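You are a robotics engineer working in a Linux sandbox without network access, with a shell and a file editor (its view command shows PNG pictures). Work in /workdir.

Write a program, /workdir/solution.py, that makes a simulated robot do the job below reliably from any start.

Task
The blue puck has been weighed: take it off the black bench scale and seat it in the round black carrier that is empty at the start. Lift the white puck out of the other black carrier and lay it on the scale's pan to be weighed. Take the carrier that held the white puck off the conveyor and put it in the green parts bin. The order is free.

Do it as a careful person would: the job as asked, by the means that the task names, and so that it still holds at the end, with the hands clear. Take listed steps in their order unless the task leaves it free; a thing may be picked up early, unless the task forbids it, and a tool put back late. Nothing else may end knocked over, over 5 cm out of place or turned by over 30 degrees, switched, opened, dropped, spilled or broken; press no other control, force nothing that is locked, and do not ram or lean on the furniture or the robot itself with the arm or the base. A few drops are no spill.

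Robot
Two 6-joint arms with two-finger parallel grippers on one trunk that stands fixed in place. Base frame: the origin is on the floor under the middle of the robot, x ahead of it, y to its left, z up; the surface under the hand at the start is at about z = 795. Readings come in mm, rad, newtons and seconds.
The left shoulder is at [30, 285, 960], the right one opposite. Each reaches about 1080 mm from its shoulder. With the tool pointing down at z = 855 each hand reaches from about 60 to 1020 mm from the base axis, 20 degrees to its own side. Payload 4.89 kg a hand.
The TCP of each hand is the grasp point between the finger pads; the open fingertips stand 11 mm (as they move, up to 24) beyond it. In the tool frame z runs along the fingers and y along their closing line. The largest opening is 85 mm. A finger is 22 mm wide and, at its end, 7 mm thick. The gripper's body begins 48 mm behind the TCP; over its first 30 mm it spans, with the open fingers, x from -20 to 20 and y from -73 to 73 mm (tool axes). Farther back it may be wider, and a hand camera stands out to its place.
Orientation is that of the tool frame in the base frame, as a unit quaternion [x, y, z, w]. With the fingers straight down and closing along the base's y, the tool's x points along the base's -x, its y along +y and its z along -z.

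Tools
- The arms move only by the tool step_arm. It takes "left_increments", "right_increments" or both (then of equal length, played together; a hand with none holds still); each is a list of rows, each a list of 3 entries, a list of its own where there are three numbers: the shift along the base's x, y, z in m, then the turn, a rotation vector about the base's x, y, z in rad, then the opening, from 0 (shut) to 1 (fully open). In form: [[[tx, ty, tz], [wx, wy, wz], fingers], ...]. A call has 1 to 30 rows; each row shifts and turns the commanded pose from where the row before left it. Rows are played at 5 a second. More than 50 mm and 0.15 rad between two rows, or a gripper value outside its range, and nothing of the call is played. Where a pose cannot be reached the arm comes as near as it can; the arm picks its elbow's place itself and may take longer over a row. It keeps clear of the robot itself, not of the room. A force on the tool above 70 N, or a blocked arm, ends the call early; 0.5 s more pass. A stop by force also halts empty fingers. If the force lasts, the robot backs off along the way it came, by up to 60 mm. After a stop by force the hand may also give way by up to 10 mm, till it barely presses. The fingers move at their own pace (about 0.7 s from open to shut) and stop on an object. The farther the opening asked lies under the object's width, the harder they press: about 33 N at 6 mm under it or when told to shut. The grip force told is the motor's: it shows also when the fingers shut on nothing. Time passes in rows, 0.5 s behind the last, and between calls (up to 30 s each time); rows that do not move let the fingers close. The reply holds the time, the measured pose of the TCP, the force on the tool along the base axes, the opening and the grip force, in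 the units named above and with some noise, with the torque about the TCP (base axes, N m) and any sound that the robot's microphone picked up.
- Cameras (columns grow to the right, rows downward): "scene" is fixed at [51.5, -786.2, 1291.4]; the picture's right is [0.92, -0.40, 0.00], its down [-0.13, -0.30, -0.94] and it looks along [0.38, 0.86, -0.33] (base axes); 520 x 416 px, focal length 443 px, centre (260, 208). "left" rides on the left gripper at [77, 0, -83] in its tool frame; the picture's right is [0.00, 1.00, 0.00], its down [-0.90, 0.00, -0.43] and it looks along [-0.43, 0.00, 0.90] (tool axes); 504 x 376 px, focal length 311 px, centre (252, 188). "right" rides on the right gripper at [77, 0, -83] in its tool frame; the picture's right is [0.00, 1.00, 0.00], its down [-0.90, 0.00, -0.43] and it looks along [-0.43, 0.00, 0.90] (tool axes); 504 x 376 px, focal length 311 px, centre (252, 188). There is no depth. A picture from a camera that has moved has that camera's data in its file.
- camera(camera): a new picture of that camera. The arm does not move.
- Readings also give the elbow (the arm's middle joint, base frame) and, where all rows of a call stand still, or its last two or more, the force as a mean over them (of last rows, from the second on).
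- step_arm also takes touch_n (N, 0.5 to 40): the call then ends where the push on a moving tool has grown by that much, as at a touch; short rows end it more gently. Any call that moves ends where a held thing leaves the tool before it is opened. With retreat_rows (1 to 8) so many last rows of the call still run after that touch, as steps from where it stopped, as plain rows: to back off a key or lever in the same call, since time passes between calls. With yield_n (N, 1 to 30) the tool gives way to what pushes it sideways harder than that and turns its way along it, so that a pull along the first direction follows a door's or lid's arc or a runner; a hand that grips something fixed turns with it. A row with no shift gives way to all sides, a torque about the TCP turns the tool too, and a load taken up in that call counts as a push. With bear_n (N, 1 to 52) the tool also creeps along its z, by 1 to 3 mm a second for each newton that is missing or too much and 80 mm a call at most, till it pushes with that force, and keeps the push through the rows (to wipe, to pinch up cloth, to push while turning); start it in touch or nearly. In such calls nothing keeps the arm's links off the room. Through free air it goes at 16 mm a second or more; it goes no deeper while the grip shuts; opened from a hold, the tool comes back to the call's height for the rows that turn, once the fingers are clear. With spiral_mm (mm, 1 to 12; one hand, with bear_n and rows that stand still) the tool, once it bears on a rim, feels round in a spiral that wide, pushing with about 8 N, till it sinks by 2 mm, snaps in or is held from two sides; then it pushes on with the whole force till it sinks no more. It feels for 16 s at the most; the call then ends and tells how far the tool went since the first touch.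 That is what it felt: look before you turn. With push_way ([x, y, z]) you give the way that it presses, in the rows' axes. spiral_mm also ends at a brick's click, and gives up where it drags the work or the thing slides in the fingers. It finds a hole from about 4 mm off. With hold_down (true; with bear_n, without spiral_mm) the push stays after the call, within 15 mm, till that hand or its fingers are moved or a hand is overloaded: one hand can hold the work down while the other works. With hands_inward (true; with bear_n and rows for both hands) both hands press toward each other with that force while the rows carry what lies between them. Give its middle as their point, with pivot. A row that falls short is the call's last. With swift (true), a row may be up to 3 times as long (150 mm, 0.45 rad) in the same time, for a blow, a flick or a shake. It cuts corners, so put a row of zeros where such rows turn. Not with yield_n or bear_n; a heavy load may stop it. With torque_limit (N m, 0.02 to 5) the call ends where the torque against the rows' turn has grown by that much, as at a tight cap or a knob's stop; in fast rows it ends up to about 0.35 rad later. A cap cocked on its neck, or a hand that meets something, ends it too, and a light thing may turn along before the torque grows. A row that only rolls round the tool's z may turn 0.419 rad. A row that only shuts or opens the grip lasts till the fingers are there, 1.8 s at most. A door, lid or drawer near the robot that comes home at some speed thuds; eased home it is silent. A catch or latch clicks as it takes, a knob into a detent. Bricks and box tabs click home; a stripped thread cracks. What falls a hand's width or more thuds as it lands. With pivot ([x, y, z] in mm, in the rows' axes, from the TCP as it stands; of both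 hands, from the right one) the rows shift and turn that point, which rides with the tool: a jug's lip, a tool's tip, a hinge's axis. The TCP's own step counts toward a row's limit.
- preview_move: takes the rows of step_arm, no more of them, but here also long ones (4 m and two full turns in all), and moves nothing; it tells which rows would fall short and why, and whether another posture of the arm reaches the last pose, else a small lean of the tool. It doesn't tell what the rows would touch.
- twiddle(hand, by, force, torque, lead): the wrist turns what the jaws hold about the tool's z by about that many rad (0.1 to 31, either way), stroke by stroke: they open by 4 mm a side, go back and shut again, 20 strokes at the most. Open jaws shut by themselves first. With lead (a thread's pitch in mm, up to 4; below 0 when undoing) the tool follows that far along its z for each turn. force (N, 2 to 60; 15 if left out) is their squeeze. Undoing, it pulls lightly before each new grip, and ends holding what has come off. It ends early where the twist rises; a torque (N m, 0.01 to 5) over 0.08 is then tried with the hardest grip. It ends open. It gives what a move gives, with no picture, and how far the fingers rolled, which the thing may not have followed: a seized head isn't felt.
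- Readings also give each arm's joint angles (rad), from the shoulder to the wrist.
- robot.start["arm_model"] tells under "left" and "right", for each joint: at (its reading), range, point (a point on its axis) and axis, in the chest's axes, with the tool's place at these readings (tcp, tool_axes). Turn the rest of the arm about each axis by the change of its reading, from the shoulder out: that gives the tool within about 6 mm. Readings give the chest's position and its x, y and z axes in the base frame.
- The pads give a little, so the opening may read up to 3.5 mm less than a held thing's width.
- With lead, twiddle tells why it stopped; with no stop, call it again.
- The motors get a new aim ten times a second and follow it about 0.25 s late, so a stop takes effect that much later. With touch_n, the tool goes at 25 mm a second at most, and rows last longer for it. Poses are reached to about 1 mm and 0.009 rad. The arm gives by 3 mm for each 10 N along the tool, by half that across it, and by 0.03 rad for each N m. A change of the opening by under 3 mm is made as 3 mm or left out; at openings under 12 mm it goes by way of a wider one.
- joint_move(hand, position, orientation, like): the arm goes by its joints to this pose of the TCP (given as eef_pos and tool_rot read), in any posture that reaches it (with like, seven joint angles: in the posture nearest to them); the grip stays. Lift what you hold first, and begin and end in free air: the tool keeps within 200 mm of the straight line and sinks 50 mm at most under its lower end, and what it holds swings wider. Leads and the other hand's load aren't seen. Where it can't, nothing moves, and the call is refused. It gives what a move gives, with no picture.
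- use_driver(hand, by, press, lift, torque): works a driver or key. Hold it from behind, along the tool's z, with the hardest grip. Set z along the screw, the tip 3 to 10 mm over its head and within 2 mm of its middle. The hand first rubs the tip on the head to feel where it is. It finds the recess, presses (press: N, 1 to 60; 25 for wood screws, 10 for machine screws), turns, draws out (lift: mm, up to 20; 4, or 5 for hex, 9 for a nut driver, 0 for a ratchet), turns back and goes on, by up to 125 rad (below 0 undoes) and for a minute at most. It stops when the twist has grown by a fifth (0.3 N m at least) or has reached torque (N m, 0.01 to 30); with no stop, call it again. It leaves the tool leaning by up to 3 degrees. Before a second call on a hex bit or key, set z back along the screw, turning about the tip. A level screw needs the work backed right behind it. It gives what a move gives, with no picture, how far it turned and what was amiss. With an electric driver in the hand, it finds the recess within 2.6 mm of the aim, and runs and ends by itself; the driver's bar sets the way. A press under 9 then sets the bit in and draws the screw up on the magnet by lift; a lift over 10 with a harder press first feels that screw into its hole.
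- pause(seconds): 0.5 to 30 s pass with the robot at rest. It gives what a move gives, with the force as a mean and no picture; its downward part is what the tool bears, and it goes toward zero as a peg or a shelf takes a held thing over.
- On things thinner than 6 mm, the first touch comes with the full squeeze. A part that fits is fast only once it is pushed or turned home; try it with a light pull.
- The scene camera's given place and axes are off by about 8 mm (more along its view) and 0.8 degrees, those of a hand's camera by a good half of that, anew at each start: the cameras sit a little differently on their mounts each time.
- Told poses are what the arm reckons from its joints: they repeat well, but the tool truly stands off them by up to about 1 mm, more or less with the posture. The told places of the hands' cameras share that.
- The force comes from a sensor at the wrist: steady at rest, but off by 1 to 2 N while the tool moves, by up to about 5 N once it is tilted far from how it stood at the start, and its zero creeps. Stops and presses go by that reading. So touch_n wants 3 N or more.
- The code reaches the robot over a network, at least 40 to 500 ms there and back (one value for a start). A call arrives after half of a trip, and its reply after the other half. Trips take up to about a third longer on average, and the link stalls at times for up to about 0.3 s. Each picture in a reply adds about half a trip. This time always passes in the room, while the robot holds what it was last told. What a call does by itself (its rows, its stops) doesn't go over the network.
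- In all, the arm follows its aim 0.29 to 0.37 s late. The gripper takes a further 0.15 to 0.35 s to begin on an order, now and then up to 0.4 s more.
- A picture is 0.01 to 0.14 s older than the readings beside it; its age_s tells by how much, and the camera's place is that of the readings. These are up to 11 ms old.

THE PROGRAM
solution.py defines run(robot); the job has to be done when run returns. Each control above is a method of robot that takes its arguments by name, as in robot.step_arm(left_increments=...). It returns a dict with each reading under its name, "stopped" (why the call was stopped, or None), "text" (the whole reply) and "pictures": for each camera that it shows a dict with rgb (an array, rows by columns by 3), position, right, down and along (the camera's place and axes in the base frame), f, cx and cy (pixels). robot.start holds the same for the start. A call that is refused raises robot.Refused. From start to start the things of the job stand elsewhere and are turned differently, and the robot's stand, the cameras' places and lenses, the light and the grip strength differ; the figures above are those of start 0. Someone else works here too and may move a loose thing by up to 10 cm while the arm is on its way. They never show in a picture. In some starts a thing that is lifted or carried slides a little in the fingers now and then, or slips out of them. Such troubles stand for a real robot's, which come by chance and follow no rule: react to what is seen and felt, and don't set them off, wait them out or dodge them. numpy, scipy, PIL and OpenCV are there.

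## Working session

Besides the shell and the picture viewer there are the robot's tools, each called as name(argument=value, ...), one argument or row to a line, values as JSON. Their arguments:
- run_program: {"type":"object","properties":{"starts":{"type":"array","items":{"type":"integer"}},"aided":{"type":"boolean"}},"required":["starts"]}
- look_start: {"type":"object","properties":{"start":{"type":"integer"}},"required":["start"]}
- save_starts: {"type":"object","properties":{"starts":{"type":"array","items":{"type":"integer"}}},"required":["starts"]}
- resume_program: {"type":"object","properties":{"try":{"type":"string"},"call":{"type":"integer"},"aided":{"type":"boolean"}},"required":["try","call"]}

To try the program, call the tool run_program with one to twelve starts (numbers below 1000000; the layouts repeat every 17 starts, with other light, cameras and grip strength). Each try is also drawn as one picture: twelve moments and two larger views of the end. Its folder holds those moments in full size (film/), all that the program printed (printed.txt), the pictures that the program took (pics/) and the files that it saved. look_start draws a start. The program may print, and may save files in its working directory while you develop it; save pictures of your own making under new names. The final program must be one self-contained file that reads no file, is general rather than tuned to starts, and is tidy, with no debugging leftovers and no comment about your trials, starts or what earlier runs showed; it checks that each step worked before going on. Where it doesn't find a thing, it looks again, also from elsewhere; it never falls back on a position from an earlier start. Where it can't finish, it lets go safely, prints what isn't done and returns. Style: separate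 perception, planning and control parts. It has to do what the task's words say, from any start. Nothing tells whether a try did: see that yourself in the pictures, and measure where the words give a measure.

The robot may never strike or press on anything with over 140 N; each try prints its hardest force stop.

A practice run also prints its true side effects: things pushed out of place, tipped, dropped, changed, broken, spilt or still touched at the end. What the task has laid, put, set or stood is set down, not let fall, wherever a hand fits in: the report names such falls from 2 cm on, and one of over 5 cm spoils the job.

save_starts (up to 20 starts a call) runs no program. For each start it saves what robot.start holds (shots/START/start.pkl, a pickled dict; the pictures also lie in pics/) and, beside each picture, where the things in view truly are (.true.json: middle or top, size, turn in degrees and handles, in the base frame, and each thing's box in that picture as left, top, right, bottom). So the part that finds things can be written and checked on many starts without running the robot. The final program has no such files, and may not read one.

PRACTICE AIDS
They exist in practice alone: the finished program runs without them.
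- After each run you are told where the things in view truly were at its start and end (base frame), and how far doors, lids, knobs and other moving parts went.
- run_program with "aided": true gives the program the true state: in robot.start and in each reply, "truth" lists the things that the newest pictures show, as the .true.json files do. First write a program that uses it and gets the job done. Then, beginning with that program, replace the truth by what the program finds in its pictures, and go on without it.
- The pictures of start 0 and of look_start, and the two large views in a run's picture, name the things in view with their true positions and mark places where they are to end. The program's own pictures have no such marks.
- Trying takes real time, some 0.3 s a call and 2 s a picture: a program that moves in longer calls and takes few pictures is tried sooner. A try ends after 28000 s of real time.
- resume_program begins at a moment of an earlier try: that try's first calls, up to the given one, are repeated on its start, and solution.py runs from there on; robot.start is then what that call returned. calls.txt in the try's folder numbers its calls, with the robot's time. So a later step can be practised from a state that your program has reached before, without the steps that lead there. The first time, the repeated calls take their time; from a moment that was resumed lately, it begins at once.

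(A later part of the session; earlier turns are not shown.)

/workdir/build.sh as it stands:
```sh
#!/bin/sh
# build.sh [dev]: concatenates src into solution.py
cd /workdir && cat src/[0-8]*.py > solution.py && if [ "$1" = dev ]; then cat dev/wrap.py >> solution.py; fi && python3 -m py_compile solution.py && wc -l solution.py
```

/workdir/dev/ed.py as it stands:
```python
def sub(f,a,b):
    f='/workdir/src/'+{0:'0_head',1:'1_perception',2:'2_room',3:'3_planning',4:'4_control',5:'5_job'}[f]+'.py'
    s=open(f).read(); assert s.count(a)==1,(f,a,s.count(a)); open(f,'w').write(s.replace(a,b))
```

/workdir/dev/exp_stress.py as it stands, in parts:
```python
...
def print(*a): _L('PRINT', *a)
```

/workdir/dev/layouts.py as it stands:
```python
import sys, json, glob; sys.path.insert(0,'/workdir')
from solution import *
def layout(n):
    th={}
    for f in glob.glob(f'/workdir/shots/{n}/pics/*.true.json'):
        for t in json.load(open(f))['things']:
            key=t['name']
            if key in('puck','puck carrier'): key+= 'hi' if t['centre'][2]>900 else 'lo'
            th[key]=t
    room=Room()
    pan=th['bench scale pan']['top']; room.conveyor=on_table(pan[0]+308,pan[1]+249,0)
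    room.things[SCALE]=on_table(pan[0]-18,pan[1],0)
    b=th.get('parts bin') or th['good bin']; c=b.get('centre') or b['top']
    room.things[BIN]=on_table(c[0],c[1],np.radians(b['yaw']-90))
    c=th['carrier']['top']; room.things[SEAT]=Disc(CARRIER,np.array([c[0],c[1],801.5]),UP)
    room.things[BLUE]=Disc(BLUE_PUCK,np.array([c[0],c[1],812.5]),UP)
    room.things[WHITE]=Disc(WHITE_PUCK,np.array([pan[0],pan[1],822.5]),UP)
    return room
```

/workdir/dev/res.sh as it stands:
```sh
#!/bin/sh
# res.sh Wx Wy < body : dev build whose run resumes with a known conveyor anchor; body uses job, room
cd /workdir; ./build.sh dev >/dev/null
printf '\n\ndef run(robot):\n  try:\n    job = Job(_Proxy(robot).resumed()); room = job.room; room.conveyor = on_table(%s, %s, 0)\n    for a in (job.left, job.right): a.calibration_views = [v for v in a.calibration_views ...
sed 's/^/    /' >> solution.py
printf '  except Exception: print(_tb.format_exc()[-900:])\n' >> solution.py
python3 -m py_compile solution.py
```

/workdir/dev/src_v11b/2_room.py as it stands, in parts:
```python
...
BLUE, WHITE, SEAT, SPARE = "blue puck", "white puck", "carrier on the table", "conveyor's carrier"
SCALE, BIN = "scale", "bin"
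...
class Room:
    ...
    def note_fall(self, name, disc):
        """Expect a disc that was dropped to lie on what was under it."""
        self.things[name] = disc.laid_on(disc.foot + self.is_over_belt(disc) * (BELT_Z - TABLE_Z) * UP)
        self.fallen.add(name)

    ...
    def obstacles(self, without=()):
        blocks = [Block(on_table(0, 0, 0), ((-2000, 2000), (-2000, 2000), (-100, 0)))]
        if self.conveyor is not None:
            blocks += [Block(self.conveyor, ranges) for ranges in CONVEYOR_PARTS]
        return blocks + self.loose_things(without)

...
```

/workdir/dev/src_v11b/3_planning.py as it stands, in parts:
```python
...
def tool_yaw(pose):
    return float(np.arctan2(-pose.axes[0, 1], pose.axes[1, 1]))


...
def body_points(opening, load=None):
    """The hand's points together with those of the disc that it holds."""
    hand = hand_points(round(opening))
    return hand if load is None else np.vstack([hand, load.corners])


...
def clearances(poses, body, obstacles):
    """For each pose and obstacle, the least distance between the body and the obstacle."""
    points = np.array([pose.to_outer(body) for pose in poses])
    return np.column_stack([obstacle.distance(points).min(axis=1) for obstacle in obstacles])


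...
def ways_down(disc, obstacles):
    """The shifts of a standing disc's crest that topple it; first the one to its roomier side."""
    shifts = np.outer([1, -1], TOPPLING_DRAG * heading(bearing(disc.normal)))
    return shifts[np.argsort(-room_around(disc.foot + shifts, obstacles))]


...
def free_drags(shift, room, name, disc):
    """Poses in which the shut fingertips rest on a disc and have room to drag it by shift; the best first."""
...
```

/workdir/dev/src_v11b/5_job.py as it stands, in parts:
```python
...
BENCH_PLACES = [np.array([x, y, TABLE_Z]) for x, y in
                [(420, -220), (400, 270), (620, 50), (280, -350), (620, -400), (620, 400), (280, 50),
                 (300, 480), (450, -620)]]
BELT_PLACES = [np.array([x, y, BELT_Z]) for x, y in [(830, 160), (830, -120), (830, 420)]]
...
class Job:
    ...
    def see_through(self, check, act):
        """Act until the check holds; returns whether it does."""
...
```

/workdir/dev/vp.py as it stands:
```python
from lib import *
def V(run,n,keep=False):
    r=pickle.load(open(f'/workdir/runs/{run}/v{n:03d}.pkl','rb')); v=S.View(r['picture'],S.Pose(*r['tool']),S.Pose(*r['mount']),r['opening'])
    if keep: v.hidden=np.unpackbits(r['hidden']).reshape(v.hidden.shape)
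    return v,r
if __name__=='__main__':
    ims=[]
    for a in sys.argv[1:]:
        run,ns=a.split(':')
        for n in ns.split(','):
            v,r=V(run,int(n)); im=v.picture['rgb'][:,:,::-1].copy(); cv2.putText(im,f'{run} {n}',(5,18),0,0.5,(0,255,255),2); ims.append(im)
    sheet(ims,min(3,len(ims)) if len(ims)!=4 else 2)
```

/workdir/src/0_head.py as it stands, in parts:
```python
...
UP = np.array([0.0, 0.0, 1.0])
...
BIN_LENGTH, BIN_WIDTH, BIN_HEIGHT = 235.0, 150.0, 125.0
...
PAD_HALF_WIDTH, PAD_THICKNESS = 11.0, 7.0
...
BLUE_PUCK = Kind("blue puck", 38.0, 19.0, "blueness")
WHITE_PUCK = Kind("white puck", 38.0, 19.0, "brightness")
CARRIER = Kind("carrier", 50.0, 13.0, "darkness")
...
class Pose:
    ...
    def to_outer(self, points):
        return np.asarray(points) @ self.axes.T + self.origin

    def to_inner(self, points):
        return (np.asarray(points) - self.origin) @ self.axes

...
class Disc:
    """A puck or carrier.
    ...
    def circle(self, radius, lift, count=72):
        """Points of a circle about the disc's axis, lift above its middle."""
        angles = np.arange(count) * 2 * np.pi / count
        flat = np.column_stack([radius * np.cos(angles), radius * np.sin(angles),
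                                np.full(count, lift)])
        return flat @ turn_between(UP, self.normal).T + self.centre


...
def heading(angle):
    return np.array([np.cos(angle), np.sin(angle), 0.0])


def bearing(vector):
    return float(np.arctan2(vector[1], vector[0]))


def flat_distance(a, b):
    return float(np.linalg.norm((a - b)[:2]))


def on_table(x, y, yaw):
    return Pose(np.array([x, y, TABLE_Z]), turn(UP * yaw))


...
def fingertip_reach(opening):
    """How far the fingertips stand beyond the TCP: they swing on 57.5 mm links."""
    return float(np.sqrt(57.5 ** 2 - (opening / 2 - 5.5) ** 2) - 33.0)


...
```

View /workdir/dev/z.png

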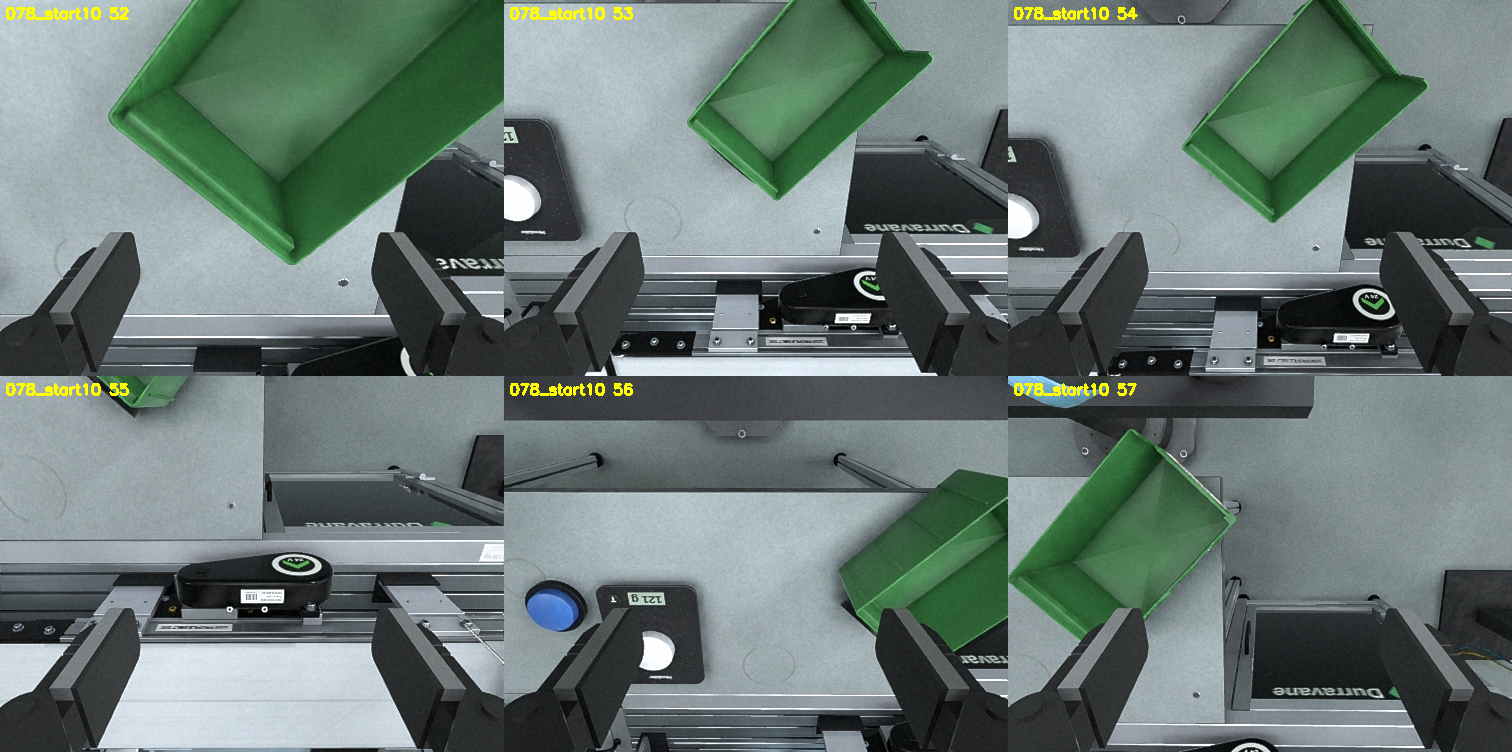

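```bash
cd /workdir; cat > dev/t35.py <<'E'
import re,glob,sys
for f in sorted(sum((glob.glob(f'/workdir/runs/{r}_start*/log.txt') for r in sys.argv[1:]),[])):
    L=open(f).read().split('\n'); W=None
    for i,l in enumerate(L):
        m=re.search(r'spot white puck (\[[^\]]*\])',l)
        if m and W is None: W=eval(m.group(1))
        if re.search(r" 29 \{'bear_n': 42",l):
            sp=[x for x in L[:i] if "spot conveyor's carrier [" in x][-1]; c=eval(re.search(r'(\[[^\]]*\])',sp).group(1))
            t=re.search(r"\} (\[[^\]]*\]) (yaw \S+ tip \S+)",L[i-1]); e=re.search(r"\} (\[[^\]]*\]) (yaw \S+ tip \S+) F (\[[^\]]*\]) (o \S+)(.*)",l)
            tp=eval(t.group(1)); ep=eval(e.group(1))
            nxt=[x for x in L[i:] if "spot conveyor's carrier [" in x][0]; n=eval(re.search(r'(\[[^\]]*\])',nxt).group(1))
            print(f.split('/')[-2],l.split()[0],l.split()[2],'at',round(c[0]-W[0]),round(c[1]-W[1]),t.group(2),'z',tp[2],'-> d',[round(a-b) for a,b in zip(ep,tp)],e.group(2),e.group(4),e.group(5)[:26],'| FAIL' if any('did not rise' in x for x in L[i:i+4]) else '| ok','moved',round(n[0]-c[0]),round(n[1]-c[1]))
E
python3 dev/t35.py 067 068 072 074 077 078
```

```text
067_start131 153 left at -152 -6 yaw 15 tip 22 z 818.6 -> d [-14, 48, 37] yaw 13 tip 59 o 86.0   | ok moved -27 95
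068_start137 146 left at -193 21 yaw 0 tip 5 z 815.3 -> d [3, -50, 39] yaw 2 tip 55 o 85.6   | ok moved 6 -124
068_start140 198 left at -274 -51 yaw 105 tip 23 z 817.6 -> d [-45, -13, 35] yaw 107 tip 59 o 84.0   | ok moved -136 -37Traceback (most recent call last):
  File "/workdir/dev/t35.py", line 12, in <module>
    print(f.split('/')[-2],l.split()[0],l.split()[2],'at',round(c[0]-W[0]),round(c[1]-W[1]),t.group(2),'z',tp[2],'-> d',[round(a-b) for a,b in zip(ep,tp)],e.group(2),e.group(4),e.group(5)[:26],'| FAIL' if any('did not rise' in x for x in L[i:i+4]) else '| ok','moved',round(n[0]-c[0]),round(n[1]-c[1]))
                                                                     ~^^^
TypeError: 'NoneType' object is not subscriptable
```

```bash
cd /workdir; sed -i 's/^        if re.search(r" 29 \\{.bear_n.: 42",l):/        if re.search(r" 29 \\{.bear_n.: 42",l) and W is not None:/' dev/t35.py; python3 dev/t35.py 074 077 078; grep -A3 " 29 {'bear_n': 42" runs/078_start3/log.txt | cut -c1-230
```

```text
077_start1 240 left at -208 12 yaw -30 tip 5 z 815.0 -> d [-23, -42, 39] yaw -30 tip 55 o 84.8   | ok moved -55 -103
077_start1 329 left at -176 26 yaw 0 tip 13 z 817.1 -> d [1, -50, 38] yaw 0 tip 56 o 84.8   | ok moved 0 -110
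077_start1 429 left at -171 14 yaw 0 tip 13 z 816.9 -> d [2, -50, 38] yaw 0 tip 56 o 84.8   | FAIL moved 3 -16
077_start1 479 left at -168 16 yaw -15 tip 13 z 817.4 -> d [-12, -48, 38] yaw -14 tip 57 o 84.8   | ok moved -24 -97
077_start2 178 right at -252 -1 yaw 105 tip 4 z 815.1 -> d [-46, -12, 39] yaw 105 tip 56 o 86.0   | ok moved -108 -30
077_start9 266 left at -167 51 yaw -15 tip 22 z 818.4 -> d [-13, -49, 38] yaw -14 tip 58 o 85.5   | ok moved -33 -109
077_start9 415 left at -207 -6 yaw -45 tip 5 z 815.2 -> d [-34, -34, 39] yaw -45 tip 56 o 85.5   | ok moved -84 -83
078_start10 221 left at -385 30 yaw 135 tip 5 z 815.0 -> d [38, 33, 38] yaw 134 tip 54 o 86.1   | ok moved 87 90
078_start15 268 left at -177 10 yaw 15 tip 13 z 817.0 -> d [1, 5, 4] yaw 15 tip 13 o 79.5  stopped in row 17 (left h | FAIL moved 2 -6
078_start15 295 left at -174 4 yaw 0 tip 23 z 818.4 -> d [1, -51, 37] yaw 1 tip 59 o 86.0   | ok moved -8 -116
078_start15 383 left at -439 -110 yaw 105 tip 5 z 815.0 -> d [49, 11, 38] yaw 104 tip 54 o 86.0   | ok moved 112 26
078_start3 273 left at -182 26 yaw 15 tip 5 z 814.9 -> d [-2, 11, -3] yaw 15 tip 21 o 74.0  stopped in row 20 (left h | FAIL moved 1 -4
078_start3 299 left at -181 22 yaw 15 tip 5 z 814.7 -> d [-10, 45, 38] yaw 14 tip 56 o 86.5   | FAIL moved -20 67
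078_start3 330 left at -201 88 yaw 15 tip 5 z 814.8 -> d [-11, 45, 39] yaw 15 tip 56 o 86.1   | ok moved -28 116
273 t388.2 left 29 {'bear_n': 42.0, 'push_way': [-0.0, -0.0, -1.0]} [666.5, 193.6, 812.0] yaw 15 tip 21 F [-3.7, -1.1, 6.1] o 74.0 stopped in row 20 (left hand): the held thing left the tool; the commanded pose 
PRINT Setback: the carrier did not rise with the fingers.
274 t389.9 left 1  [666.9, 193.4, 830.5] yaw 15 tip 20 F [-0.4, -0.9, 2.3] o 79.2 
276 t392.2 left 6  [672.3, 191.4, 995.8] yaw 0 tip 0 F [-0.3, 0.1, -0.6] o 78.0 
--
299 t432.7 left 29 {'bear_n': 42.0, 'push_way': [-0.0, -0.0, -1.0]} [657.5, 222.3, 852.5] yaw 14 tip 56 F [-4.0, -8.3, 47.8] o 86.5 
300 t438.9 left 27 {'bear_n': 11.0, 'push_way': [-0.0, -0.0, -1.0]} [640.1, 282.3, 858.8] yaw 15 tip 56 F [-2.3, -2.3, -0.5] o 24.4 
PRINT Setback: the carrier did not rise with the fingers.
301 t440.7 left 1  [640.0, 282.2, 878.8] yaw 15 tip 56 F [-1.9, -1.9, -0.9] o 28.3 
--
330 t488.3 left 29 {'bear_n': 42.0, 'push_way': [-0.0, -0.0, -1.0]} [637.3, 289.1, 853.4] yaw 15 tip 56 F [-7.5, -6.5, 48.5] o 86.1 
331 t494.5 left 27 {'bear_n': 11.0, 'push_way': [-0.0, -0.0, -1.0]} [621.9, 348.7, 895.3] yaw 14 tip 56 F [-1.6, -2.8, 17.3] o 25.6 
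332 t498.1 left 12 {'bear_n': 11.0, 'push_way': [-0.0, -0.0, -1.0]} [607.8, 396.3, 887.7] yaw 15 tip 56 F [-2.2, -1.7, 0.9] o 29.6 
333 t500.0 left 5  [600.8, 423.4, 906.2] yaw 15 tip 55 F [-1.7, -1.8, -0.5] o 29.6 
```

```bash
cd /workdir/dev; cat > e5.py <<'E'
from ed import sub
sub(2, '''        disc = self.things.get(name)
        leans_there = name == SPARE and disc and disc.stands and flat_distance(disc.centre, place) < 20
        return heading(bearing(disc.normal)) if leans_there else np.zeros(3)
''', '''        if name in self.fallen:
            inner = self.things[BIN].to_inner(place)[:2]
            gaps = abs(inner) - [BIN_LENGTH / 2, BIN_WIDTH / 2]
            if 0 < gaps.max() < 45:
                return self.things[BIN].axes[:, :2] @ (np.sign(inner) * (gaps == gaps.max()))
        return np.zeros(3)

    def hiding_places(self, name):
        """The spots behind the bin's walls, if the named thing may have fallen there."""
        x, y = BIN_LENGTH / 2 + 30, BIN_WIDTH / 2 + 30
        spots = [(x, 0, 0), (-x, 0, 0), (0, y, 0), (0, -y, 0)] if name in self.fallen else []
        return [self.things[BIN].to_outer(spot) for spot in spots]
''')
sub(3, '''np.radians([0, 45, -45, 90, -90])''', '''np.radians([0, 45, -45, 90, -90, 135, -135])''')
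sub(5, '''        places = BENCH_PLACES + (BELT_PLACES if name in (WHITE, SPARE) else [])
''', '''        places = BENCH_PLACES + room.hiding_places(name) + (BELT_PLACES if name in (WHITE, SPARE) else [])
''')
E
PYTHONPATH=. python3 e5.py; cat b_106.txt; grep -n -B3 -A6 "DROP conveyor's carrier \[-401" ../runs/078_start10/log.txt | cut -c1-140; sed -n 380,388p ../runs/078_start10/calls.txt | cut -c1-120
```

```text
room.things[BIN] = on_table(467.9, 367.8, np.radians(55.5)); room.things[SCALE] = on_table(520, -35, 0)
room.things[SEAT] = Disc(CARRIER, np.array([428, -229, 801.5]), UP)
room.things[BLUE] = Disc(BLUE_PUCK, np.array([428, -229, 812.5]), UP)
room.things[WHITE] = Disc(WHITE_PUCK, np.array([538, -35, 822.5]), UP)
room.note_fall(SPARE, Disc(CARRIER, np.array([563, 323, 900.]), UP))
job.parked.add(job.right)
job.survey = lambda: None
print(job.work())
342-378 t494.7 left 1  [798.8, 136.2, 977.5] yaw 60 tip 0 F [0.3, -0.2, 1.2] o 11.2 
343-379 t495.9 left 2  [798.6, 136.4, 997.1] yaw 60 tip 0 F [-0.1, 0.4, -1.3] o 11.2 
344-381 t501.8 left 17  [395.5, 281.8, 1002.6] yaw 49 tip 13 F [-0.3, 0.0, 0.5] o 33.5 
345:DROP conveyor's carrier [-401, 126, 173] bin [-115, -9, 173]
346-PRINT Setback: forced.
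347-382 t503.1 left 1  [396.3, 281.1, 1002.7] yaw 49 tip 13 F [-0.5, -0.1, 0.3] o 20.8 
348-383 pause {'seconds': 1.0} 
349-385 t507.2 left 8  [418.4, 259.3, 1008.5] yaw 0 tip 0 F [0.1, 0.6, 0.3] o 20.8 
350-386 t508.9 left 1  [418.6, 259.4, 1008.3] yaw 0 tip 0 F [0.2, 0.4, 0.1] o 85.3 
351-388 PIC 52 left [418.6, 259.4, 1008.3]  | puck[457, -298, 812] carrier[458, -299, 803] puck[538, -138, 822] K[461, 227, 843]76 bin[356, 
380 497.6 s preview_move
381 501.8 s step_arm
382 503.1 s step_arm
383 504.7 s pause
384 504.9 s preview_move
385 507.2 s step_arm
386 508.9 s step_arm
387 510.0 s pause
388 510.1 s camera
```

```bash
cd /workdir; cat > dev/b_78.txt <<'E'
room.things[BIN] = on_table(356.3, 313.2, np.radians(136.8)); room.things[SCALE] = on_table(520, -135, 0)
room.things[SEAT] = Disc(CARRIER, np.array([458, -299, 801.5]), UP)
room.things[BLUE] = Disc(BLUE_PUCK, np.array([458, -299, 812.5]), UP)
room.things[WHITE] = Disc(WHITE_PUCK, np.array([538, -138, 822.5]), UP)
room.note_fall(SPARE, Disc(CARRIER, np.array([425, 250, 968.]), UP))
job.parked.add(job.right)
print(job.see_through(job.spare_is_in_bin, job.bin_spare))
E
dev/res.sh 846 114 < dev/b_78.txt
```

```text
(no output)
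```

resume_program(
  try="078_start10",
  call=383,
  aided=true,
)

```text
start 10: the program ran to its end; ended at 699 s after 113 calls; force stops 0; side effects: none; picture: runs/079_start10/film.png
truly, at the start (base frame, mm): puck middle [538.0, -135.0, 822.0], turned -90.0 degrees; carrier top [458.0, -299.0, 803.0], turned -67.0 degrees; puck middle [846.0, 114.0, 963.0], turned -90.0 degrees; bench scale pan top [538.0, -135.0, 813.0], turned -90.0 degrees; puck carrier middle [846.0, 114.0, 952.0], turned -90.0 degrees; bench scale tare button middle [434.0, -190.0, 814.0], slid to -0.0 (shut 0.0, open 2.0); puck carrier middle [458.0, -299.0, 801.0], turned -67.0 degrees; bench scale middle [520.0, -135.0, 804.0], turned -90.0 degrees; start button middle [739.0, -355.0, 874.0], slid to -0.0 (shut 0.0, open 4.0); parts bin middle [356.0, 312.0, 857.0], turned -134.0 degrees; stop button middle [739.0, -417.0, 874.0], slid to -0.0 (shut 0.0, open 4.0)
truly, at the end (base frame, mm): puck middle [457.0, -298.0, 812.0], turned -93.0 degrees; carrier top [458.0, -299.0, 803.0], turned -67.0 degrees; puck middle [538.0, -138.0, 822.0], turned -89.0 degrees; bench scale pan top [538.0, -135.0, 813.0], turned -90.0 degrees; puck carrier middle [334.0, 339.0, 805.0], turned 164.0 degrees; good bin top [341.0, 327.0, 799.0], turned -132.0 degrees; parts bin middle [341.0, 327.0, 857.0], turned -132.0 degrees; start button middle [739.0, -355.0, 874.0], slid to -0.0 (shut 0.0, open 4.0); puck carrier middle [458.0, -299.0, 801.0], turned -67.0 degrees
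truly, parts that move: bench scale tare button slides from 0 (shut) to 2 (open) mm: -0 at the start, -0 to -0 on the way, -0 at the end; start button slides from 0 (shut) to 4 (open) mm: -0 at the start, -0 to -0 on the way, -0 at the end; stop button slides from 0 (shut) to 4 (open) mm: -0 at the start, -0 to -0 on the way, -0 at the end; jog button slides from 0 (shut) to 4 (open) mm: -0 at the start, -0 to -0 on the way, -0 at the end; read button slides from 0 (shut) to 4 (open) mm: -0 at the start, -0 to -0 on the way, -0 at the end; direction switch turns from -30 (shut) to 30 (open) degrees: -30 at the start, -30 to -30 on the way, -30 at the end; camera hold switch turns from -30 (shut) to 30 (open) degrees: -30 at the start, -30 to -30 on the way, -30 at the end
Setback: the fingertips found nothing to rest on.
Setback: the fingertips found nothing to rest on.
Setback: the fingertips found nothing to rest on.
True
```

```bash
cd /workdir; grep -v "preview\|pause" runs/079_start10/log.txt | sed 's/| puck\[457.*822\]//' | cut -c1-175 | head -60
```

```text
2 t508.6 left 8  [432.1, 250.7, 1006.8] yaw 0 tip 0 F [0.0, 0.6, -0.3] o 85.3 
4 PIC 0 left [432.0, 250.8, 1006.8]   K[461, 227, 843]76 bin[356, 312, 857] S[520, -135, 804] K[458, -299, 801]
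   spot conveyor's carrier None 1.2s
6 t513.6 left 5  [372.1, 251.8, 1191.4] yaw 0 tip 0 F [0.2, 0.2, 0.2] o 85.3 
8 PIC 1 left [372.1, 251.7, 1191.4]   K[461, 227, 843]76 bin[356, 312, 857] K[458, -299, 801]
   spot conveyor's carrier None 2.1s
10 t518.6 left 1  [346.5, 272.1, 1179.2] yaw 0 tip 0 F [0.2, 0.2, 0.2] o 85.3 
12 PIC 2 left [346.3, 272.0, 1179.4]   K[461, 227, 843]76 bin[356, 312, 857] K[458, -299, 801]
   spot conveyor's carrier None 2.2s
14 t527.6 left 20  [610.2, 61.7, 1121.4] yaw 135 tip 25 F [-0.3, -0.2, 0.2] o 85.3 
16 PIC 3 left [610.4, 61.9, 1121.2]   K[461, 227, 843]76 S[520, -135, 804] K[458, -299, 801]
   spot conveyor's carrier [461.1, 222.9, 843.8] tilt 68 sup 0.00 1.5s
18 t532.0 left 4  [527.7, 155.5, 1025.2] yaw 135 tip 25 F [-0.6, -0.6, 0.8] o 85.3 
20 PIC 4 left [527.7, 155.2, 1025.5]   K[461, 227, 843]76 bin[356, 312, 857] S[520, -135, 804] K[458, -299, 801]
   spot conveyor's carrier [459.8, 227.5, 843.0] tilt 76 sup 0.99 0.1s
22 t538.3 left 20  [315.1, 314.2, 1189.5] yaw 0 tip 0 F [-0.3, 0.5, -0.2] o 85.3 
24 PIC 5 left [315.8, 314.7, 1189.3]   K[461, 227, 843]76 bin[356, 312, 857] K[458, -299, 801]
   spot bin [356.3, 313.2, 795.0] yaw 136.8 0.0s
26 t544.5 left 20  [525.7, 158.5, 1023.6] yaw 135 tip 25 F [-0.8, -0.4, 0.5] o 85.3 
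28 PIC 6 left [525.9, 158.8, 1023.7]   K[461, 227, 843]76 bin[356, 312, 857] S[520, -135, 804] K[458, -299, 801]
   spot conveyor's carrier [460.2, 227.2, 842.8] tilt 76 sup 0.97 0.1s
29 t550.3 left 1  [525.9, 158.8, 1023.7] yaw 135 tip 25 F [-0.5, -0.2, 0.1] o 0.0 
31 t555.9 left 24  [502.6, 228.1, 932.9] yaw 0 tip 45 F [-0.3, -0.3, 0.7] o 0.0 
32 t556.9 left 1  [502.9, 228.0, 931.7] yaw 0 tip 45 F [-0.4, -0.6, 0.8] o 0.0 
33 t560.6 left 15 {'touch_n': 4.0} [473.6, 228.2, 902.3] yaw 0 tip 45 F [0.3, -0.9, 1.7] o 0.0 
PRINT Setback: the fingertips found nothing to rest on.
34 t561.9 left 1  [472.8, 227.4, 902.5] yaw 0 tip 45 F [0.0, -0.7, 0.9] o 14.0 
35 t562.8 left 1  [473.3, 228.1, 922.0] yaw 0 tip 45 F [0.1, -0.4, 0.8] o 14.0 
37 t568.5 left 24  [526.0, 158.6, 1023.2] yaw 135 tip 25 F [-0.6, -0.3, -0.2] o 14.0 
38 t570.2 left 1  [526.1, 158.7, 1023.3] yaw 135 tip 25 F [0.0, -0.5, -0.1] o 85.3 
40 PIC 7 left [526.1, 158.7, 1023.3]   K[457, 230, 842]70 bin[349, 319, 857] S[520, -135, 804] K[458, -299, 801]
   spot conveyor's carrier [456.1, 230.3, 842.2] tilt 70 sup 0.92 0.1s
42 t576.8 left 21  [315.9, 314.2, 1191.5] yaw 0 tip 0 F [0.2, 0.1, -0.4] o 85.3 
44 PIC 8 left [316.0, 314.1, 1191.5]   K[457, 230, 842]70 bin[349, 319, 857] K[458, -299, 801]
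   spot bin [348.9, 319.7, 795.0] yaw 137.2 0.1s
46 t583.1 left 20  [521.6, 162.9, 1023.3] yaw 135 tip 25 F [-0.3, 0.1, 0.4] o 85.3 
48 PIC 9 left [522.2, 162.1, 1023.3]   K[457, 230, 842]70 bin[349, 319, 857] S[520, -135, 804] K[458, -299, 801]
   spot conveyor's carrier [456.5, 230.5, 842.3] tilt 70 sup 0.93 0.1s
49 t588.3 left 1  [522.2, 162.1, 1023.4] yaw 135 tip 25 F [-0.2, -0.1, 0.1] o 0.0 
51 t594.1 left 24  [491.8, 233.3, 931.0] yaw 0 tip 45 F [0.0, -0.1, 0.6] o 0.0 
52 t595.0 left 1  [493.2, 233.0, 931.1] yaw 0 tip 45 F [-0.1, -0.3, 0.4] o 0.0 
53 t598.9 left 15 {'touch_n': 4.0} [463.8, 232.6, 899.1] yaw 0 tip 45 F [0.5, -1.0, 0.9] o 0.0 
PRINT Setback: the fingertips found nothing to rest on.
54 t600.2 left 1  [463.8, 232.8, 899.2] yaw 0 tip 45 F [0.2, -0.8, 0.9] o 14.0 
55 t601.1 left 1  [462.8, 232.6, 919.5] yaw 0 tip 45 F [0.0, 0.0, 0.3] o 14.0 
57 t606.9 left 24  [522.9, 163.8, 1024.0] yaw 135 tip 25 F [-0.4, 0.0, 0.2] o 14.0 
58 t608.6 left 1  [522.8, 163.9, 1024.0] yaw 135 tip 25 F [-0.6, 0.1, 0.2] o 85.3 
60 PIC 10 left [522.8, 163.9, 1024.0]   K[454, 235, 841]63 bin[342, 326, 857] S[520, -135, 804] K[458, -299, 801]
   spot conveyor's carrier [454.0, 234.9, 840.4] tilt 65 sup 0.85 0.1s
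62 t615.1 left 21  [308.6, 321.1, 1190.0] yaw 0 tip 0 F [0.6, 0.2, -0.2] o 85.3 
64 PIC 11 left [308.9, 320.9, 1189.7]   K[454, 235, 841]63 bin[342, 326, 857] K[458, -299, 801]
   spot bin [341.4, 326.5, 795.0] yaw 138.2 0.2s
66 t621.5 left 20  [520.9, 166.7, 1022.1] yaw 135 tip 25 F [-0.9, -0.5, 0.1] o 85.3 
68 PIC 12 left [520.9, 167.5, 1021.6]   K[454, 235, 841]63 bin[342, 326, 857] S[520, -135, 804] K[458, -299, 801]
   spot conveyor's carrier [453.8, 235.1, 840.6] tilt 65 sup 0.88 0.1s
69 t627.3 left 1  [520.9, 167.5, 1021.6] yaw 135 tip 25 F [-0.6, -0.4, -0.2] o 0.0 
71 t633.0 left 24  [488.6, 240.6, 926.4] yaw 0 tip 45 F [0.1, -0.9, 0.5] o 0.0 
72 t633.9 left 1  [487.8, 240.0, 926.4] yaw 0 tip 45 F [0.0, -0.6, 0.4] o 0.0 
73 t637.6 left 15 {'touch_n': 4.0} [458.4, 240.1, 896.6] yaw 0 tip 45 F [0.3, -0.7, 1.0] o 0.0 
PRINT Setback: the fingertips found nothing to rest on.
```

```bash
cd /workdir; grep -v "preview\|pause" runs/079_start10/log.txt | sed 's/| puck\[457.*822\]//' | cut -c1-175 | sed -n 68,80p; for r in 078_start11 073_start106; do grep -B3 -A1 "bear_n': 11" runs/$r/log.txt | grep -v "PIC\|preview" | head -6 | cut -c1-150; done
cat > dev/t36.py <<'E'
import sys; sys.path.insert(0,'/workdir/dev')
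from layouts import *
for n,c,tilt in [(10,[460.2,227.2,842.8],76),(10,[456.1,230.3,842.2],70)]:
    room=layout(n); room.things[BIN]=on_table(356.3,313.2,np.radians(136.8)) if tilt==76 else on_table(348.9,319.7,np.radians(137.2))
    out=-room.things[BIN].axes[:,0]; t=np.radians(tilt)
    d=Disc(CARRIER,np.array(c),out*np.sin(t)+UP*np.cos(t)); room.things[SPARE]=d
    sh=ways_down(d,room.obstacles([SPARE]))[0]
    crest=max(d.circle(50,0),key=lambda p:p[2]); print('crest',room.things[BIN].to_inner(crest).round(1))
    ts=free_drags(sh,room,SPARE,d)
    for p in ts[:8]:
        y=tool_yaw(p); print(round(np.degrees(y)),round(np.degrees(np.arcsin(p.axes[:,2]@heading(y)))),(p.to_outer([0,0,fingertip_reach(0)])-crest).round(1),clearances([p],body_points(0),room.obstacles([SPARE])).min().round(1))
    print(len(ts))
E
python3 dev/t36.py
```

```text
84 PIC 14 left [301.7, 328.7, 1189.9]   K[469, 219, 801] bin[341, 326, 857] K[458, -299, 801]
   spot bin [341.4, 326.5, 795.0] yaw 138.2 0.0s
85 t658.9 left 1  [301.7, 328.7, 1189.9] yaw 0 tip 0 F [0.3, 0.0, -0.2] o 25.2 
87 t661.9 left 11  [480.1, 175.5, 861.6] yaw 15 tip 0 F [0.5, 0.2, -0.4] o 25.2 
89 PIC 15 left [479.8, 175.5, 860.5]   K[469, 219, 801] bin[341, 326, 857] S[520, -135, 804] K[458, -299, 801]
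   spot conveyor's carrier [468.7, 218.6, 801.5] tilt 0 sup 1.00 0.0s
90 t664.1 left 1  [480.7, 176.3, 861.9] yaw 15 tip 0 F [0.8, 0.0, 0.0] o 25.2 
91 t667.5 left 13 {'touch_n': 4.0} [481.0, 176.1, 826.6] yaw 15 tip 0 F [0.1, 0.6, 0.5] o 25.5 stopped in row 13 (left hand): the force on the tool changed by as much as was a
92 t668.4 left 1  [481.0, 176.2, 826.7] yaw 15 tip 0 F [0.4, 0.1, 0.7] o 25.5 
93 t670.0 left 1  [480.7, 176.2, 827.3] yaw 15 tip 1 F [0.7, 0.6, 0.1] o 12.0 
94 t671.1 left 2  [480.8, 176.1, 847.3] yaw 15 tip 0 F [0.5, 0.4, -1.3] o 12.0 
96 t678.3 left 20  [359.0, 316.8, 1001.8] yaw 48 tip 17 F [0.7, 0.8, -1.4] o 12.0 
98 PIC 16 left [358.9, 316.4, 1001.7] held [-0.1, 43.8, 24.6] tilt 2 sup 0.68  K[333, 340, 965]17 bin[341, 327, 857] K[458, -299, 801]
159 t242.6 left 14  [505.4, 225.2, 946.4] yaw 0 tip 0 F [0.8, 0.5, 0.6] o 0.0 
160 t243.8 left 1  [505.3, 225.4, 946.0] yaw 0 tip 0 F [0.5, 0.2, 0.4] o 0.0 
161 t247.4 left 15 {'touch_n': 4.0} [505.2, 224.8, 915.2] yaw 0 tip 0 F [0.4, 0.7, 0.8] o 0.0 stopped in row 13 (left hand): the force on the tool cha
162 t250.8 left 12 {'bear_n': 11.0, 'push_way': [-0.0, -0.0, -1.0]} [542.0, 190.6, 918.6] yaw 0 tip 0 F [0.2, 0.0, 9.8] o 0.0 
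163 t252.8 left 5  [540.9, 190.5, 948.6] yaw 0 tip 0 F [0.5, 0.4, 0.1] o 0.0 
--
crest [-122.5  -10.    96.3]
0 -45 [ 9.2 -8.6  0. ] 7.2
-15 -45 [ 9.2 -8.6  0. ] 7.5
-30 -45 [ 9.2 -8.6  0. ] 8.4
-45 -45 [ 9.2 -8.6  0. ] 9.6
-45 -30 [ 9.2 -8.6  0. ] 7.9
-45 -15 [ 9.2 -8.6  0. ] 6.8
-15 -30 [ 9.2 -8.6  0. ] 5.9
-30 -30 [ 9.2 -8.6  0. ] 6.7
124
crest [-122.3   -9.2   94.1]
0 -45 [ 9.2 -8.6  0. ] 6.9
-15 -45 [ 9.2 -8.6  0. ] 7.3
-30 -45 [ 9.2 -8.6  0. ] 8.3
-45 -45 [ 9.2 -8.6  0. ] 9.4
-45 -30 [ 9.2 -8.6  0. ] 7.6
-30 -30 [ 9.2 -8.6  0. ] 6.6
-45 -15 [ 9.2 -8.6  0. ] 6.5
-15 -30 [ 9.2 -8.6  0. ] 5.7
121
```

```bash
cd /workdir/dev; cat > e6.py <<'E'
from ed import sub
sub(3, '''    """Poses in which the shut fingertips rest on a disc and have room to drag it by shift; the best first."""
    obstacles = room.obstacles(without=[name])
    top, span, to_corner = disc.top, disc.kind.radius, PAD_HALF_WIDTH
    if disc.stands:
        top, span, to_corner = max(disc.circle(span, 0), key=lambda point: point[2]), 18.0, 0.0
''', '''    """Poses in which the shut fingertips rest on a disc and have room to drag it by shift; the best first.

    On the crest of a standing disc they are kept upright, so as not to shove it.
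    """
    obstacles = room.obstacles(without=[name])
    top, span, to_corner, lean_cost = disc.top, disc.kind.radius, PAD_HALF_WIDTH, 1
    if disc.stands:
        top, span, to_corner, lean_cost = max(disc.circle(span, 0), key=lambda point: point[2]), 18.0, 0.0, 10
''')
sub(3, '''abs(yaw) + abs(lean) + share))''', '''abs(yaw) + lean_cost * abs(lean) + share))''')
E
PYTHONPATH=. python3 e6.py; cd ..; ./build.sh; python3 dev/t36.py; dev/res.sh 846 114 < dev/b_78.txt
```

```text
1888 solution.py
crest [-122.5  -10.    96.3]
-45 0 [ 9.2 -8.6  0. ] 5.2
-30 0 [ 9.2 -8.6  0. ] 2.5
45 0 [ 9.2 -8.6  0. ] 2.3
-45 0 [ 6.6 -6.2  0. ] 1.6
135 0 [ 9.2 -8.6  0. ] 5.2
-60 0 [ 9.2 -8.6  0. ] 1.8
-45 -15 [ 9.2 -8.6  0. ] 6.8
-30 -15 [ 9.2 -8.6  0. ] 5.7
124
crest [-122.3   -9.2   94.1]
-45 0 [ 9.2 -8.6  0. ] 4.8
-30 0 [ 9.2 -8.6  0. ] 2.4
45 0 [ 9.2 -8.6  0. ] 2.0
135 0 [ 9.2 -8.6  0. ] 4.8
-45 0 [ 6.6 -6.1  0. ] 1.2
-60 0 [ 9.2 -8.6  0. ] 1.5
-45 -15 [ 9.2 -8.6  0. ] 6.5
-30 -15 [ 9.2 -8.6  0. ] 5.5
121
```

resume_program(
  try="078_start10",
  call=383,
  aided=true,
)

```text
start 10: the program ran to its end; ended at 793 s after 202 calls; force stops 0; side effects: none; picture: runs/080_start10/film.png
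truly, at the start (base frame, mm): puck middle [538.0, -135.0, 822.0], turned -90.0 degrees; carrier top [458.0, -299.0, 803.0], turned -67.0 degrees; puck middle [846.0, 114.0, 963.0], turned -90.0 degrees; bench scale pan top [538.0, -135.0, 813.0], turned -90.0 degrees; puck carrier middle [846.0, 114.0, 952.0], turned -90.0 degrees; bench scale tare button middle [434.0, -190.0, 814.0], slid to -0.0 (shut 0.0, open 2.0); puck carrier middle [458.0, -299.0, 801.0], turned -67.0 degrees; bench scale middle [520.0, -135.0, 804.0], turned -90.0 degrees; start button middle [739.0, -355.0, 874.0], slid to -0.0 (shut 0.0, open 4.0); parts bin middle [356.0, 312.0, 857.0], turned -134.0 degrees; stop button middle [739.0, -417.0, 874.0], slid to -0.0 (shut 0.0, open 4.0)
truly, at the end (base frame, mm): 
truly, parts that move: bench scale tare button slides from 0 (shut) to 2 (open) mm: -0 at the start, -0 to -0 on the way, -0 at the end; start button slides from 0 (shut) to 4 (open) mm: -0 at the start, -0 to -0 on the way, -0 at the end; stop button slides from 0 (shut) to 4 (open) mm: -0 at the start, -0 to -0 on the way, -0 at the end
Setback: the fingers met something on their way down to the conveyor's carrier.
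Setback: the carrier did not rise with the fingers.
Setback: the fingers met something on their way down to the conveyor's carrier.
Setback: the carrier did not rise with the fingers.
Setback: the fingers met something on their way down to the conveyor's carrier.
Setback: the carrier did not rise with the fingers.
Setback: the fingers met something on their way down to the conveyor's carrier.
Setback: the carrier did not rise with the fingers.
False
```

```bash
cd /workdir; grep -v "preview\|pause" runs/080_start10/log.txt | sed 's/| puck\[457.*822\]//; s/S\[520, -135, 804\]//; s/K\[458, -299, 801\]//; s/, .push_way.: \[-0.0, -0.0, -1.0\]//' | cut -c1-150 | sed -n 22,200p | grep "bear_n\|PRINT\|touch_n\|spot conv" | awk '!s[$0]++' | cut -c1-150 | head -50
```

```text
33 t563.6 left 15 {'touch_n': 4.0} [461.8, 228.3, 916.6] yaw -45 tip 0 F [0.7, 0.0, 1.0] o 0.0 stopped in row 14 (left hand): the force on the tool ch
34 t566.7 left 12 {'bear_n': 11.0} [498.5, 193.3, 915.6] yaw -45 tip 0 F [0.7, -0.2, 6.7] o 0.0 
   spot conveyor's carrier [498.9, 191.5, 801.5] tilt 0 sup 1.00 0.0s
   spot conveyor's carrier [498.9, 191.1, 801.5] tilt 0 sup 1.00 0.1s
47 t583.6 left 13 {'touch_n': 4.0} [499.2, 146.5, 831.5] yaw 0 tip 0 F [0.3, 0.7, 0.7] o 25.2 stopped in row 13 (left hand): the force on the tool cha
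PRINT Setback: the fingers met something on their way down to the conveyor's carrier.
   spot conveyor's carrier [498.7, 191.4, 801.5] tilt 0 sup 1.00 0.0s
   spot conveyor's carrier [499.7, 191.3, 801.5] tilt 0 sup 1.00 0.1s
67 t608.1 right 15 {'touch_n': 4.0} [507.1, 197.0, 814.9] yaw 135 tip 5 F [0.7, 0.4, 2.2] o 85.3 stopped in row 15 (right hand): the force on the tool
68 t613.0 right 29 {'bear_n': 42.0} [507.1, 196.9, 814.9] yaw 135 tip 8 F [1.6, 0.7, 6.5] o 80.1 stopped in row 8 (right hand): the held thing left th
PRINT Setback: the carrier did not rise with the fingers.
   spot conveyor's carrier [496.2, 189.0, 801.5] tilt 0 sup 1.00 0.0s
   spot conveyor's carrier [496.1, 188.5, 801.5] tilt 0 sup 1.00 0.1s
86 t638.2 left 13 {'touch_n': 4.0} [496.6, 144.2, 831.6] yaw 0 tip 0 F [0.5, 0.1, 0.9] o 25.2 stopped in row 12 (left hand): the force on the tool cha
   spot conveyor's carrier [496.4, 188.8, 801.5] tilt 0 sup 1.00 0.0s
   spot conveyor's carrier [497.0, 188.8, 801.5] tilt 0 sup 1.00 0.0s
107 t663.4 right 15 {'touch_n': 4.0} [502.8, 195.3, 815.1] yaw 135 tip 5 F [-0.4, -0.4, 2.4] o 84.8 stopped in row 15 (right hand): the force on the t
108 t668.6 right 29 {'bear_n': 42.0} [493.3, 185.5, 815.5] yaw 136 tip 25 F [1.2, -1.5, 11.8] o 80.1 stopped in row 22 (right hand): the held thing le
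   spot conveyor's carrier [501.9, 194.4, 801.5] tilt 0 sup 1.00 0.0s
   spot conveyor's carrier [501.6, 193.6, 801.5] tilt 0 sup 1.00 0.0s
126 t693.8 left 13 {'touch_n': 4.0} [501.9, 149.3, 831.5] yaw 0 tip 0 F [0.4, 0.4, 0.2] o 24.7 stopped in row 12 (left hand): the force on the tool ch
   spot conveyor's carrier [501.8, 193.9, 801.5] tilt 0 sup 1.00 0.0s
   spot conveyor's carrier [502.8, 193.9, 801.5] tilt 0 sup 1.00 0.0s
147 t718.6 right 15 {'touch_n': 4.0} [508.8, 200.6, 815.5] yaw 135 tip 5 F [0.8, -0.2, 2.9] o 84.5 stopped in row 14 (right hand): the force on the to
148 t724.2 right 29 {'bear_n': 42.0} [498.4, 191.3, 816.4] yaw 135 tip 26 F [-1.0, -2.0, 14.0] o 80.3 stopped in row 22 (right hand): the held thing l
   spot conveyor's carrier [500.4, 193.6, 801.5] tilt 0 sup 1.00 0.0s
   spot conveyor's carrier [500.2, 193.4, 801.5] tilt 0 sup 1.00 0.1s
166 t749.7 left 13 {'touch_n': 4.0} [500.8, 148.4, 831.6] yaw 0 tip 0 F [-0.1, 0.0, 0.5] o 25.2 stopped in row 12 (left hand): the force on the tool c
   spot conveyor's carrier [500.8, 193.8, 801.5] tilt 0 sup 0.99 0.0s
   spot conveyor's carrier [501.4, 193.4, 801.5] tilt 0 sup 1.00 0.1s
187 t774.9 right 15 {'touch_n': 4.0} [507.3, 199.5, 815.3] yaw 135 tip 5 F [0.3, 0.2, 2.9] o 84.5 stopped in row 15 (right hand): the force on the too
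188 t778.8 right 29 {'bear_n': 42.0} [506.9, 199.4, 820.4] yaw 135 tip 0 F [1.5, 1.4, 10.4] o 82.4 stopped in row 15 (right hand): the held thing left
   spot conveyor's carrier [506.3, 198.7, 801.5] tilt 0 sup 1.00 0.0s
PRINT False
```

```bash
cd /workdir/dev; grep -n "PIC .* right" -A1 ../runs/080_start10/log.txt | sed 's/| puck\[457.*822\]//; s/S\[520, -135, 804\]//; s/K\[458, -299, 801\]//' | cut -c1-140 | head -12; grep -B1 -A2 "^6[678] " ../runs/080_start10/log.txt | cut -c1-200 | head; cat > t37.py <<'E'
from vp import *
import re
for run in ('080_start10','078_start10'):
    L=open(f'/workdir/runs/{run}/log.txt').read()
    seen=set()
    for m in re.finditer(r'PIC (\d+) (\w+)',L):
        v,r=V(run,int(m.group(1))); k=(m.group(2),tuple(np.round(r['mount'][0],1)))
        if k not in seen: seen.add(k); print(run,m.group(1),k)
        if run=='080_start10' and m.group(2)=='right': print('   ',[t['centre'] for t in r['truth'] if t['name']=='puck carrier' and t['centre'][1]>0])
E
python3 t37.py
```

```text
51:65 PIC 11 right [507.7, 199.9, 849.7]  | 
52-   spot conveyor's carrier [499.7, 191.3, 801.5] tilt 0 sup 1.00 0.1s
--
85:105 PIC 17 right [505.0, 196.1, 849.4]   K[497, 189, 801]180 bin[356, 312, 857] 
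86-   spot conveyor's carrier [497.0, 188.8, 801.5] tilt 0 sup 1.00 0.0s
--
119:145 PIC 23 right [509.8, 202.3, 849.3]   K[502, 194, 801]180 bin[356, 312, 857] 
120-   spot conveyor's carrier [502.8, 193.9, 801.5] tilt 0 sup 1.00 0.0s
--
153:185 PIC 29 right [509.0, 201.3, 848.7]  | 
154-   spot conveyor's carrier [501.4, 193.4, 801.5] tilt 0 sup 1.00 0.1s
   spot conveyor's carrier [499.7, 191.3, 801.5] tilt 0 sup 1.00 0.1s
66 t604.6 right 1  [507.7, 199.9, 849.6] yaw 135 tip 4 F [0.4, 0.1, 1.1] o 84.8 
67 t608.1 right 15 {'touch_n': 4.0} [507.1, 197.0, 814.9] yaw 135 tip 5 F [0.7, 0.4, 2.2] o 85.3 stopped in row 15 (right hand): the force on the tool changed by as much as was 
68 t613.0 right 29 {'bear_n': 42.0, 'push_way': [-0.0, -0.0, -1.0]} [507.1, 196.9, 814.9] yaw 135 tip 8 F [1.6, 0.7, 6.5] o 80.1 stopped in row 8 (right hand): the held thing left the tool; the comman
PRINT Setback: the carrier did not rise with the fingers.
69 t613.9 right 1  [506.6, 196.6, 831.2] yaw 135 tip 7 F [0.2, -0.2, 0.6] o 84.8 
080_start10 0 ('left', (np.float64(69.1), np.float64(-1.2), np.float64(-80.4)))
080_start10 1 ('left', (np.float64(69.1), np.float64(-1.3), np.float64(-80.4)))
080_start10 2 ('left', (np.float64(69.1), np.float64(-1.3), np.float64(-80.5)))
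080_start10 11 ('right', (np.float64(72.6), np.float64(4.6), np.float64(-80.6)))
    []
080_start10 17 ('right', (np.float64(72.6), np.float64(4.5), np.float64(-80.7)))
    [[497.0, 189.0, 801.0]]
    [[502.0, 194.0, 801.0]]
    []
078_start10 0 ('right', (np.float64(72.8), np.float64(4.6), np.float64(-80.9)))
078_start10 1 ('left', (np.float64(69.1), np.float64(-1.3), np.float64(-80.4)))
```

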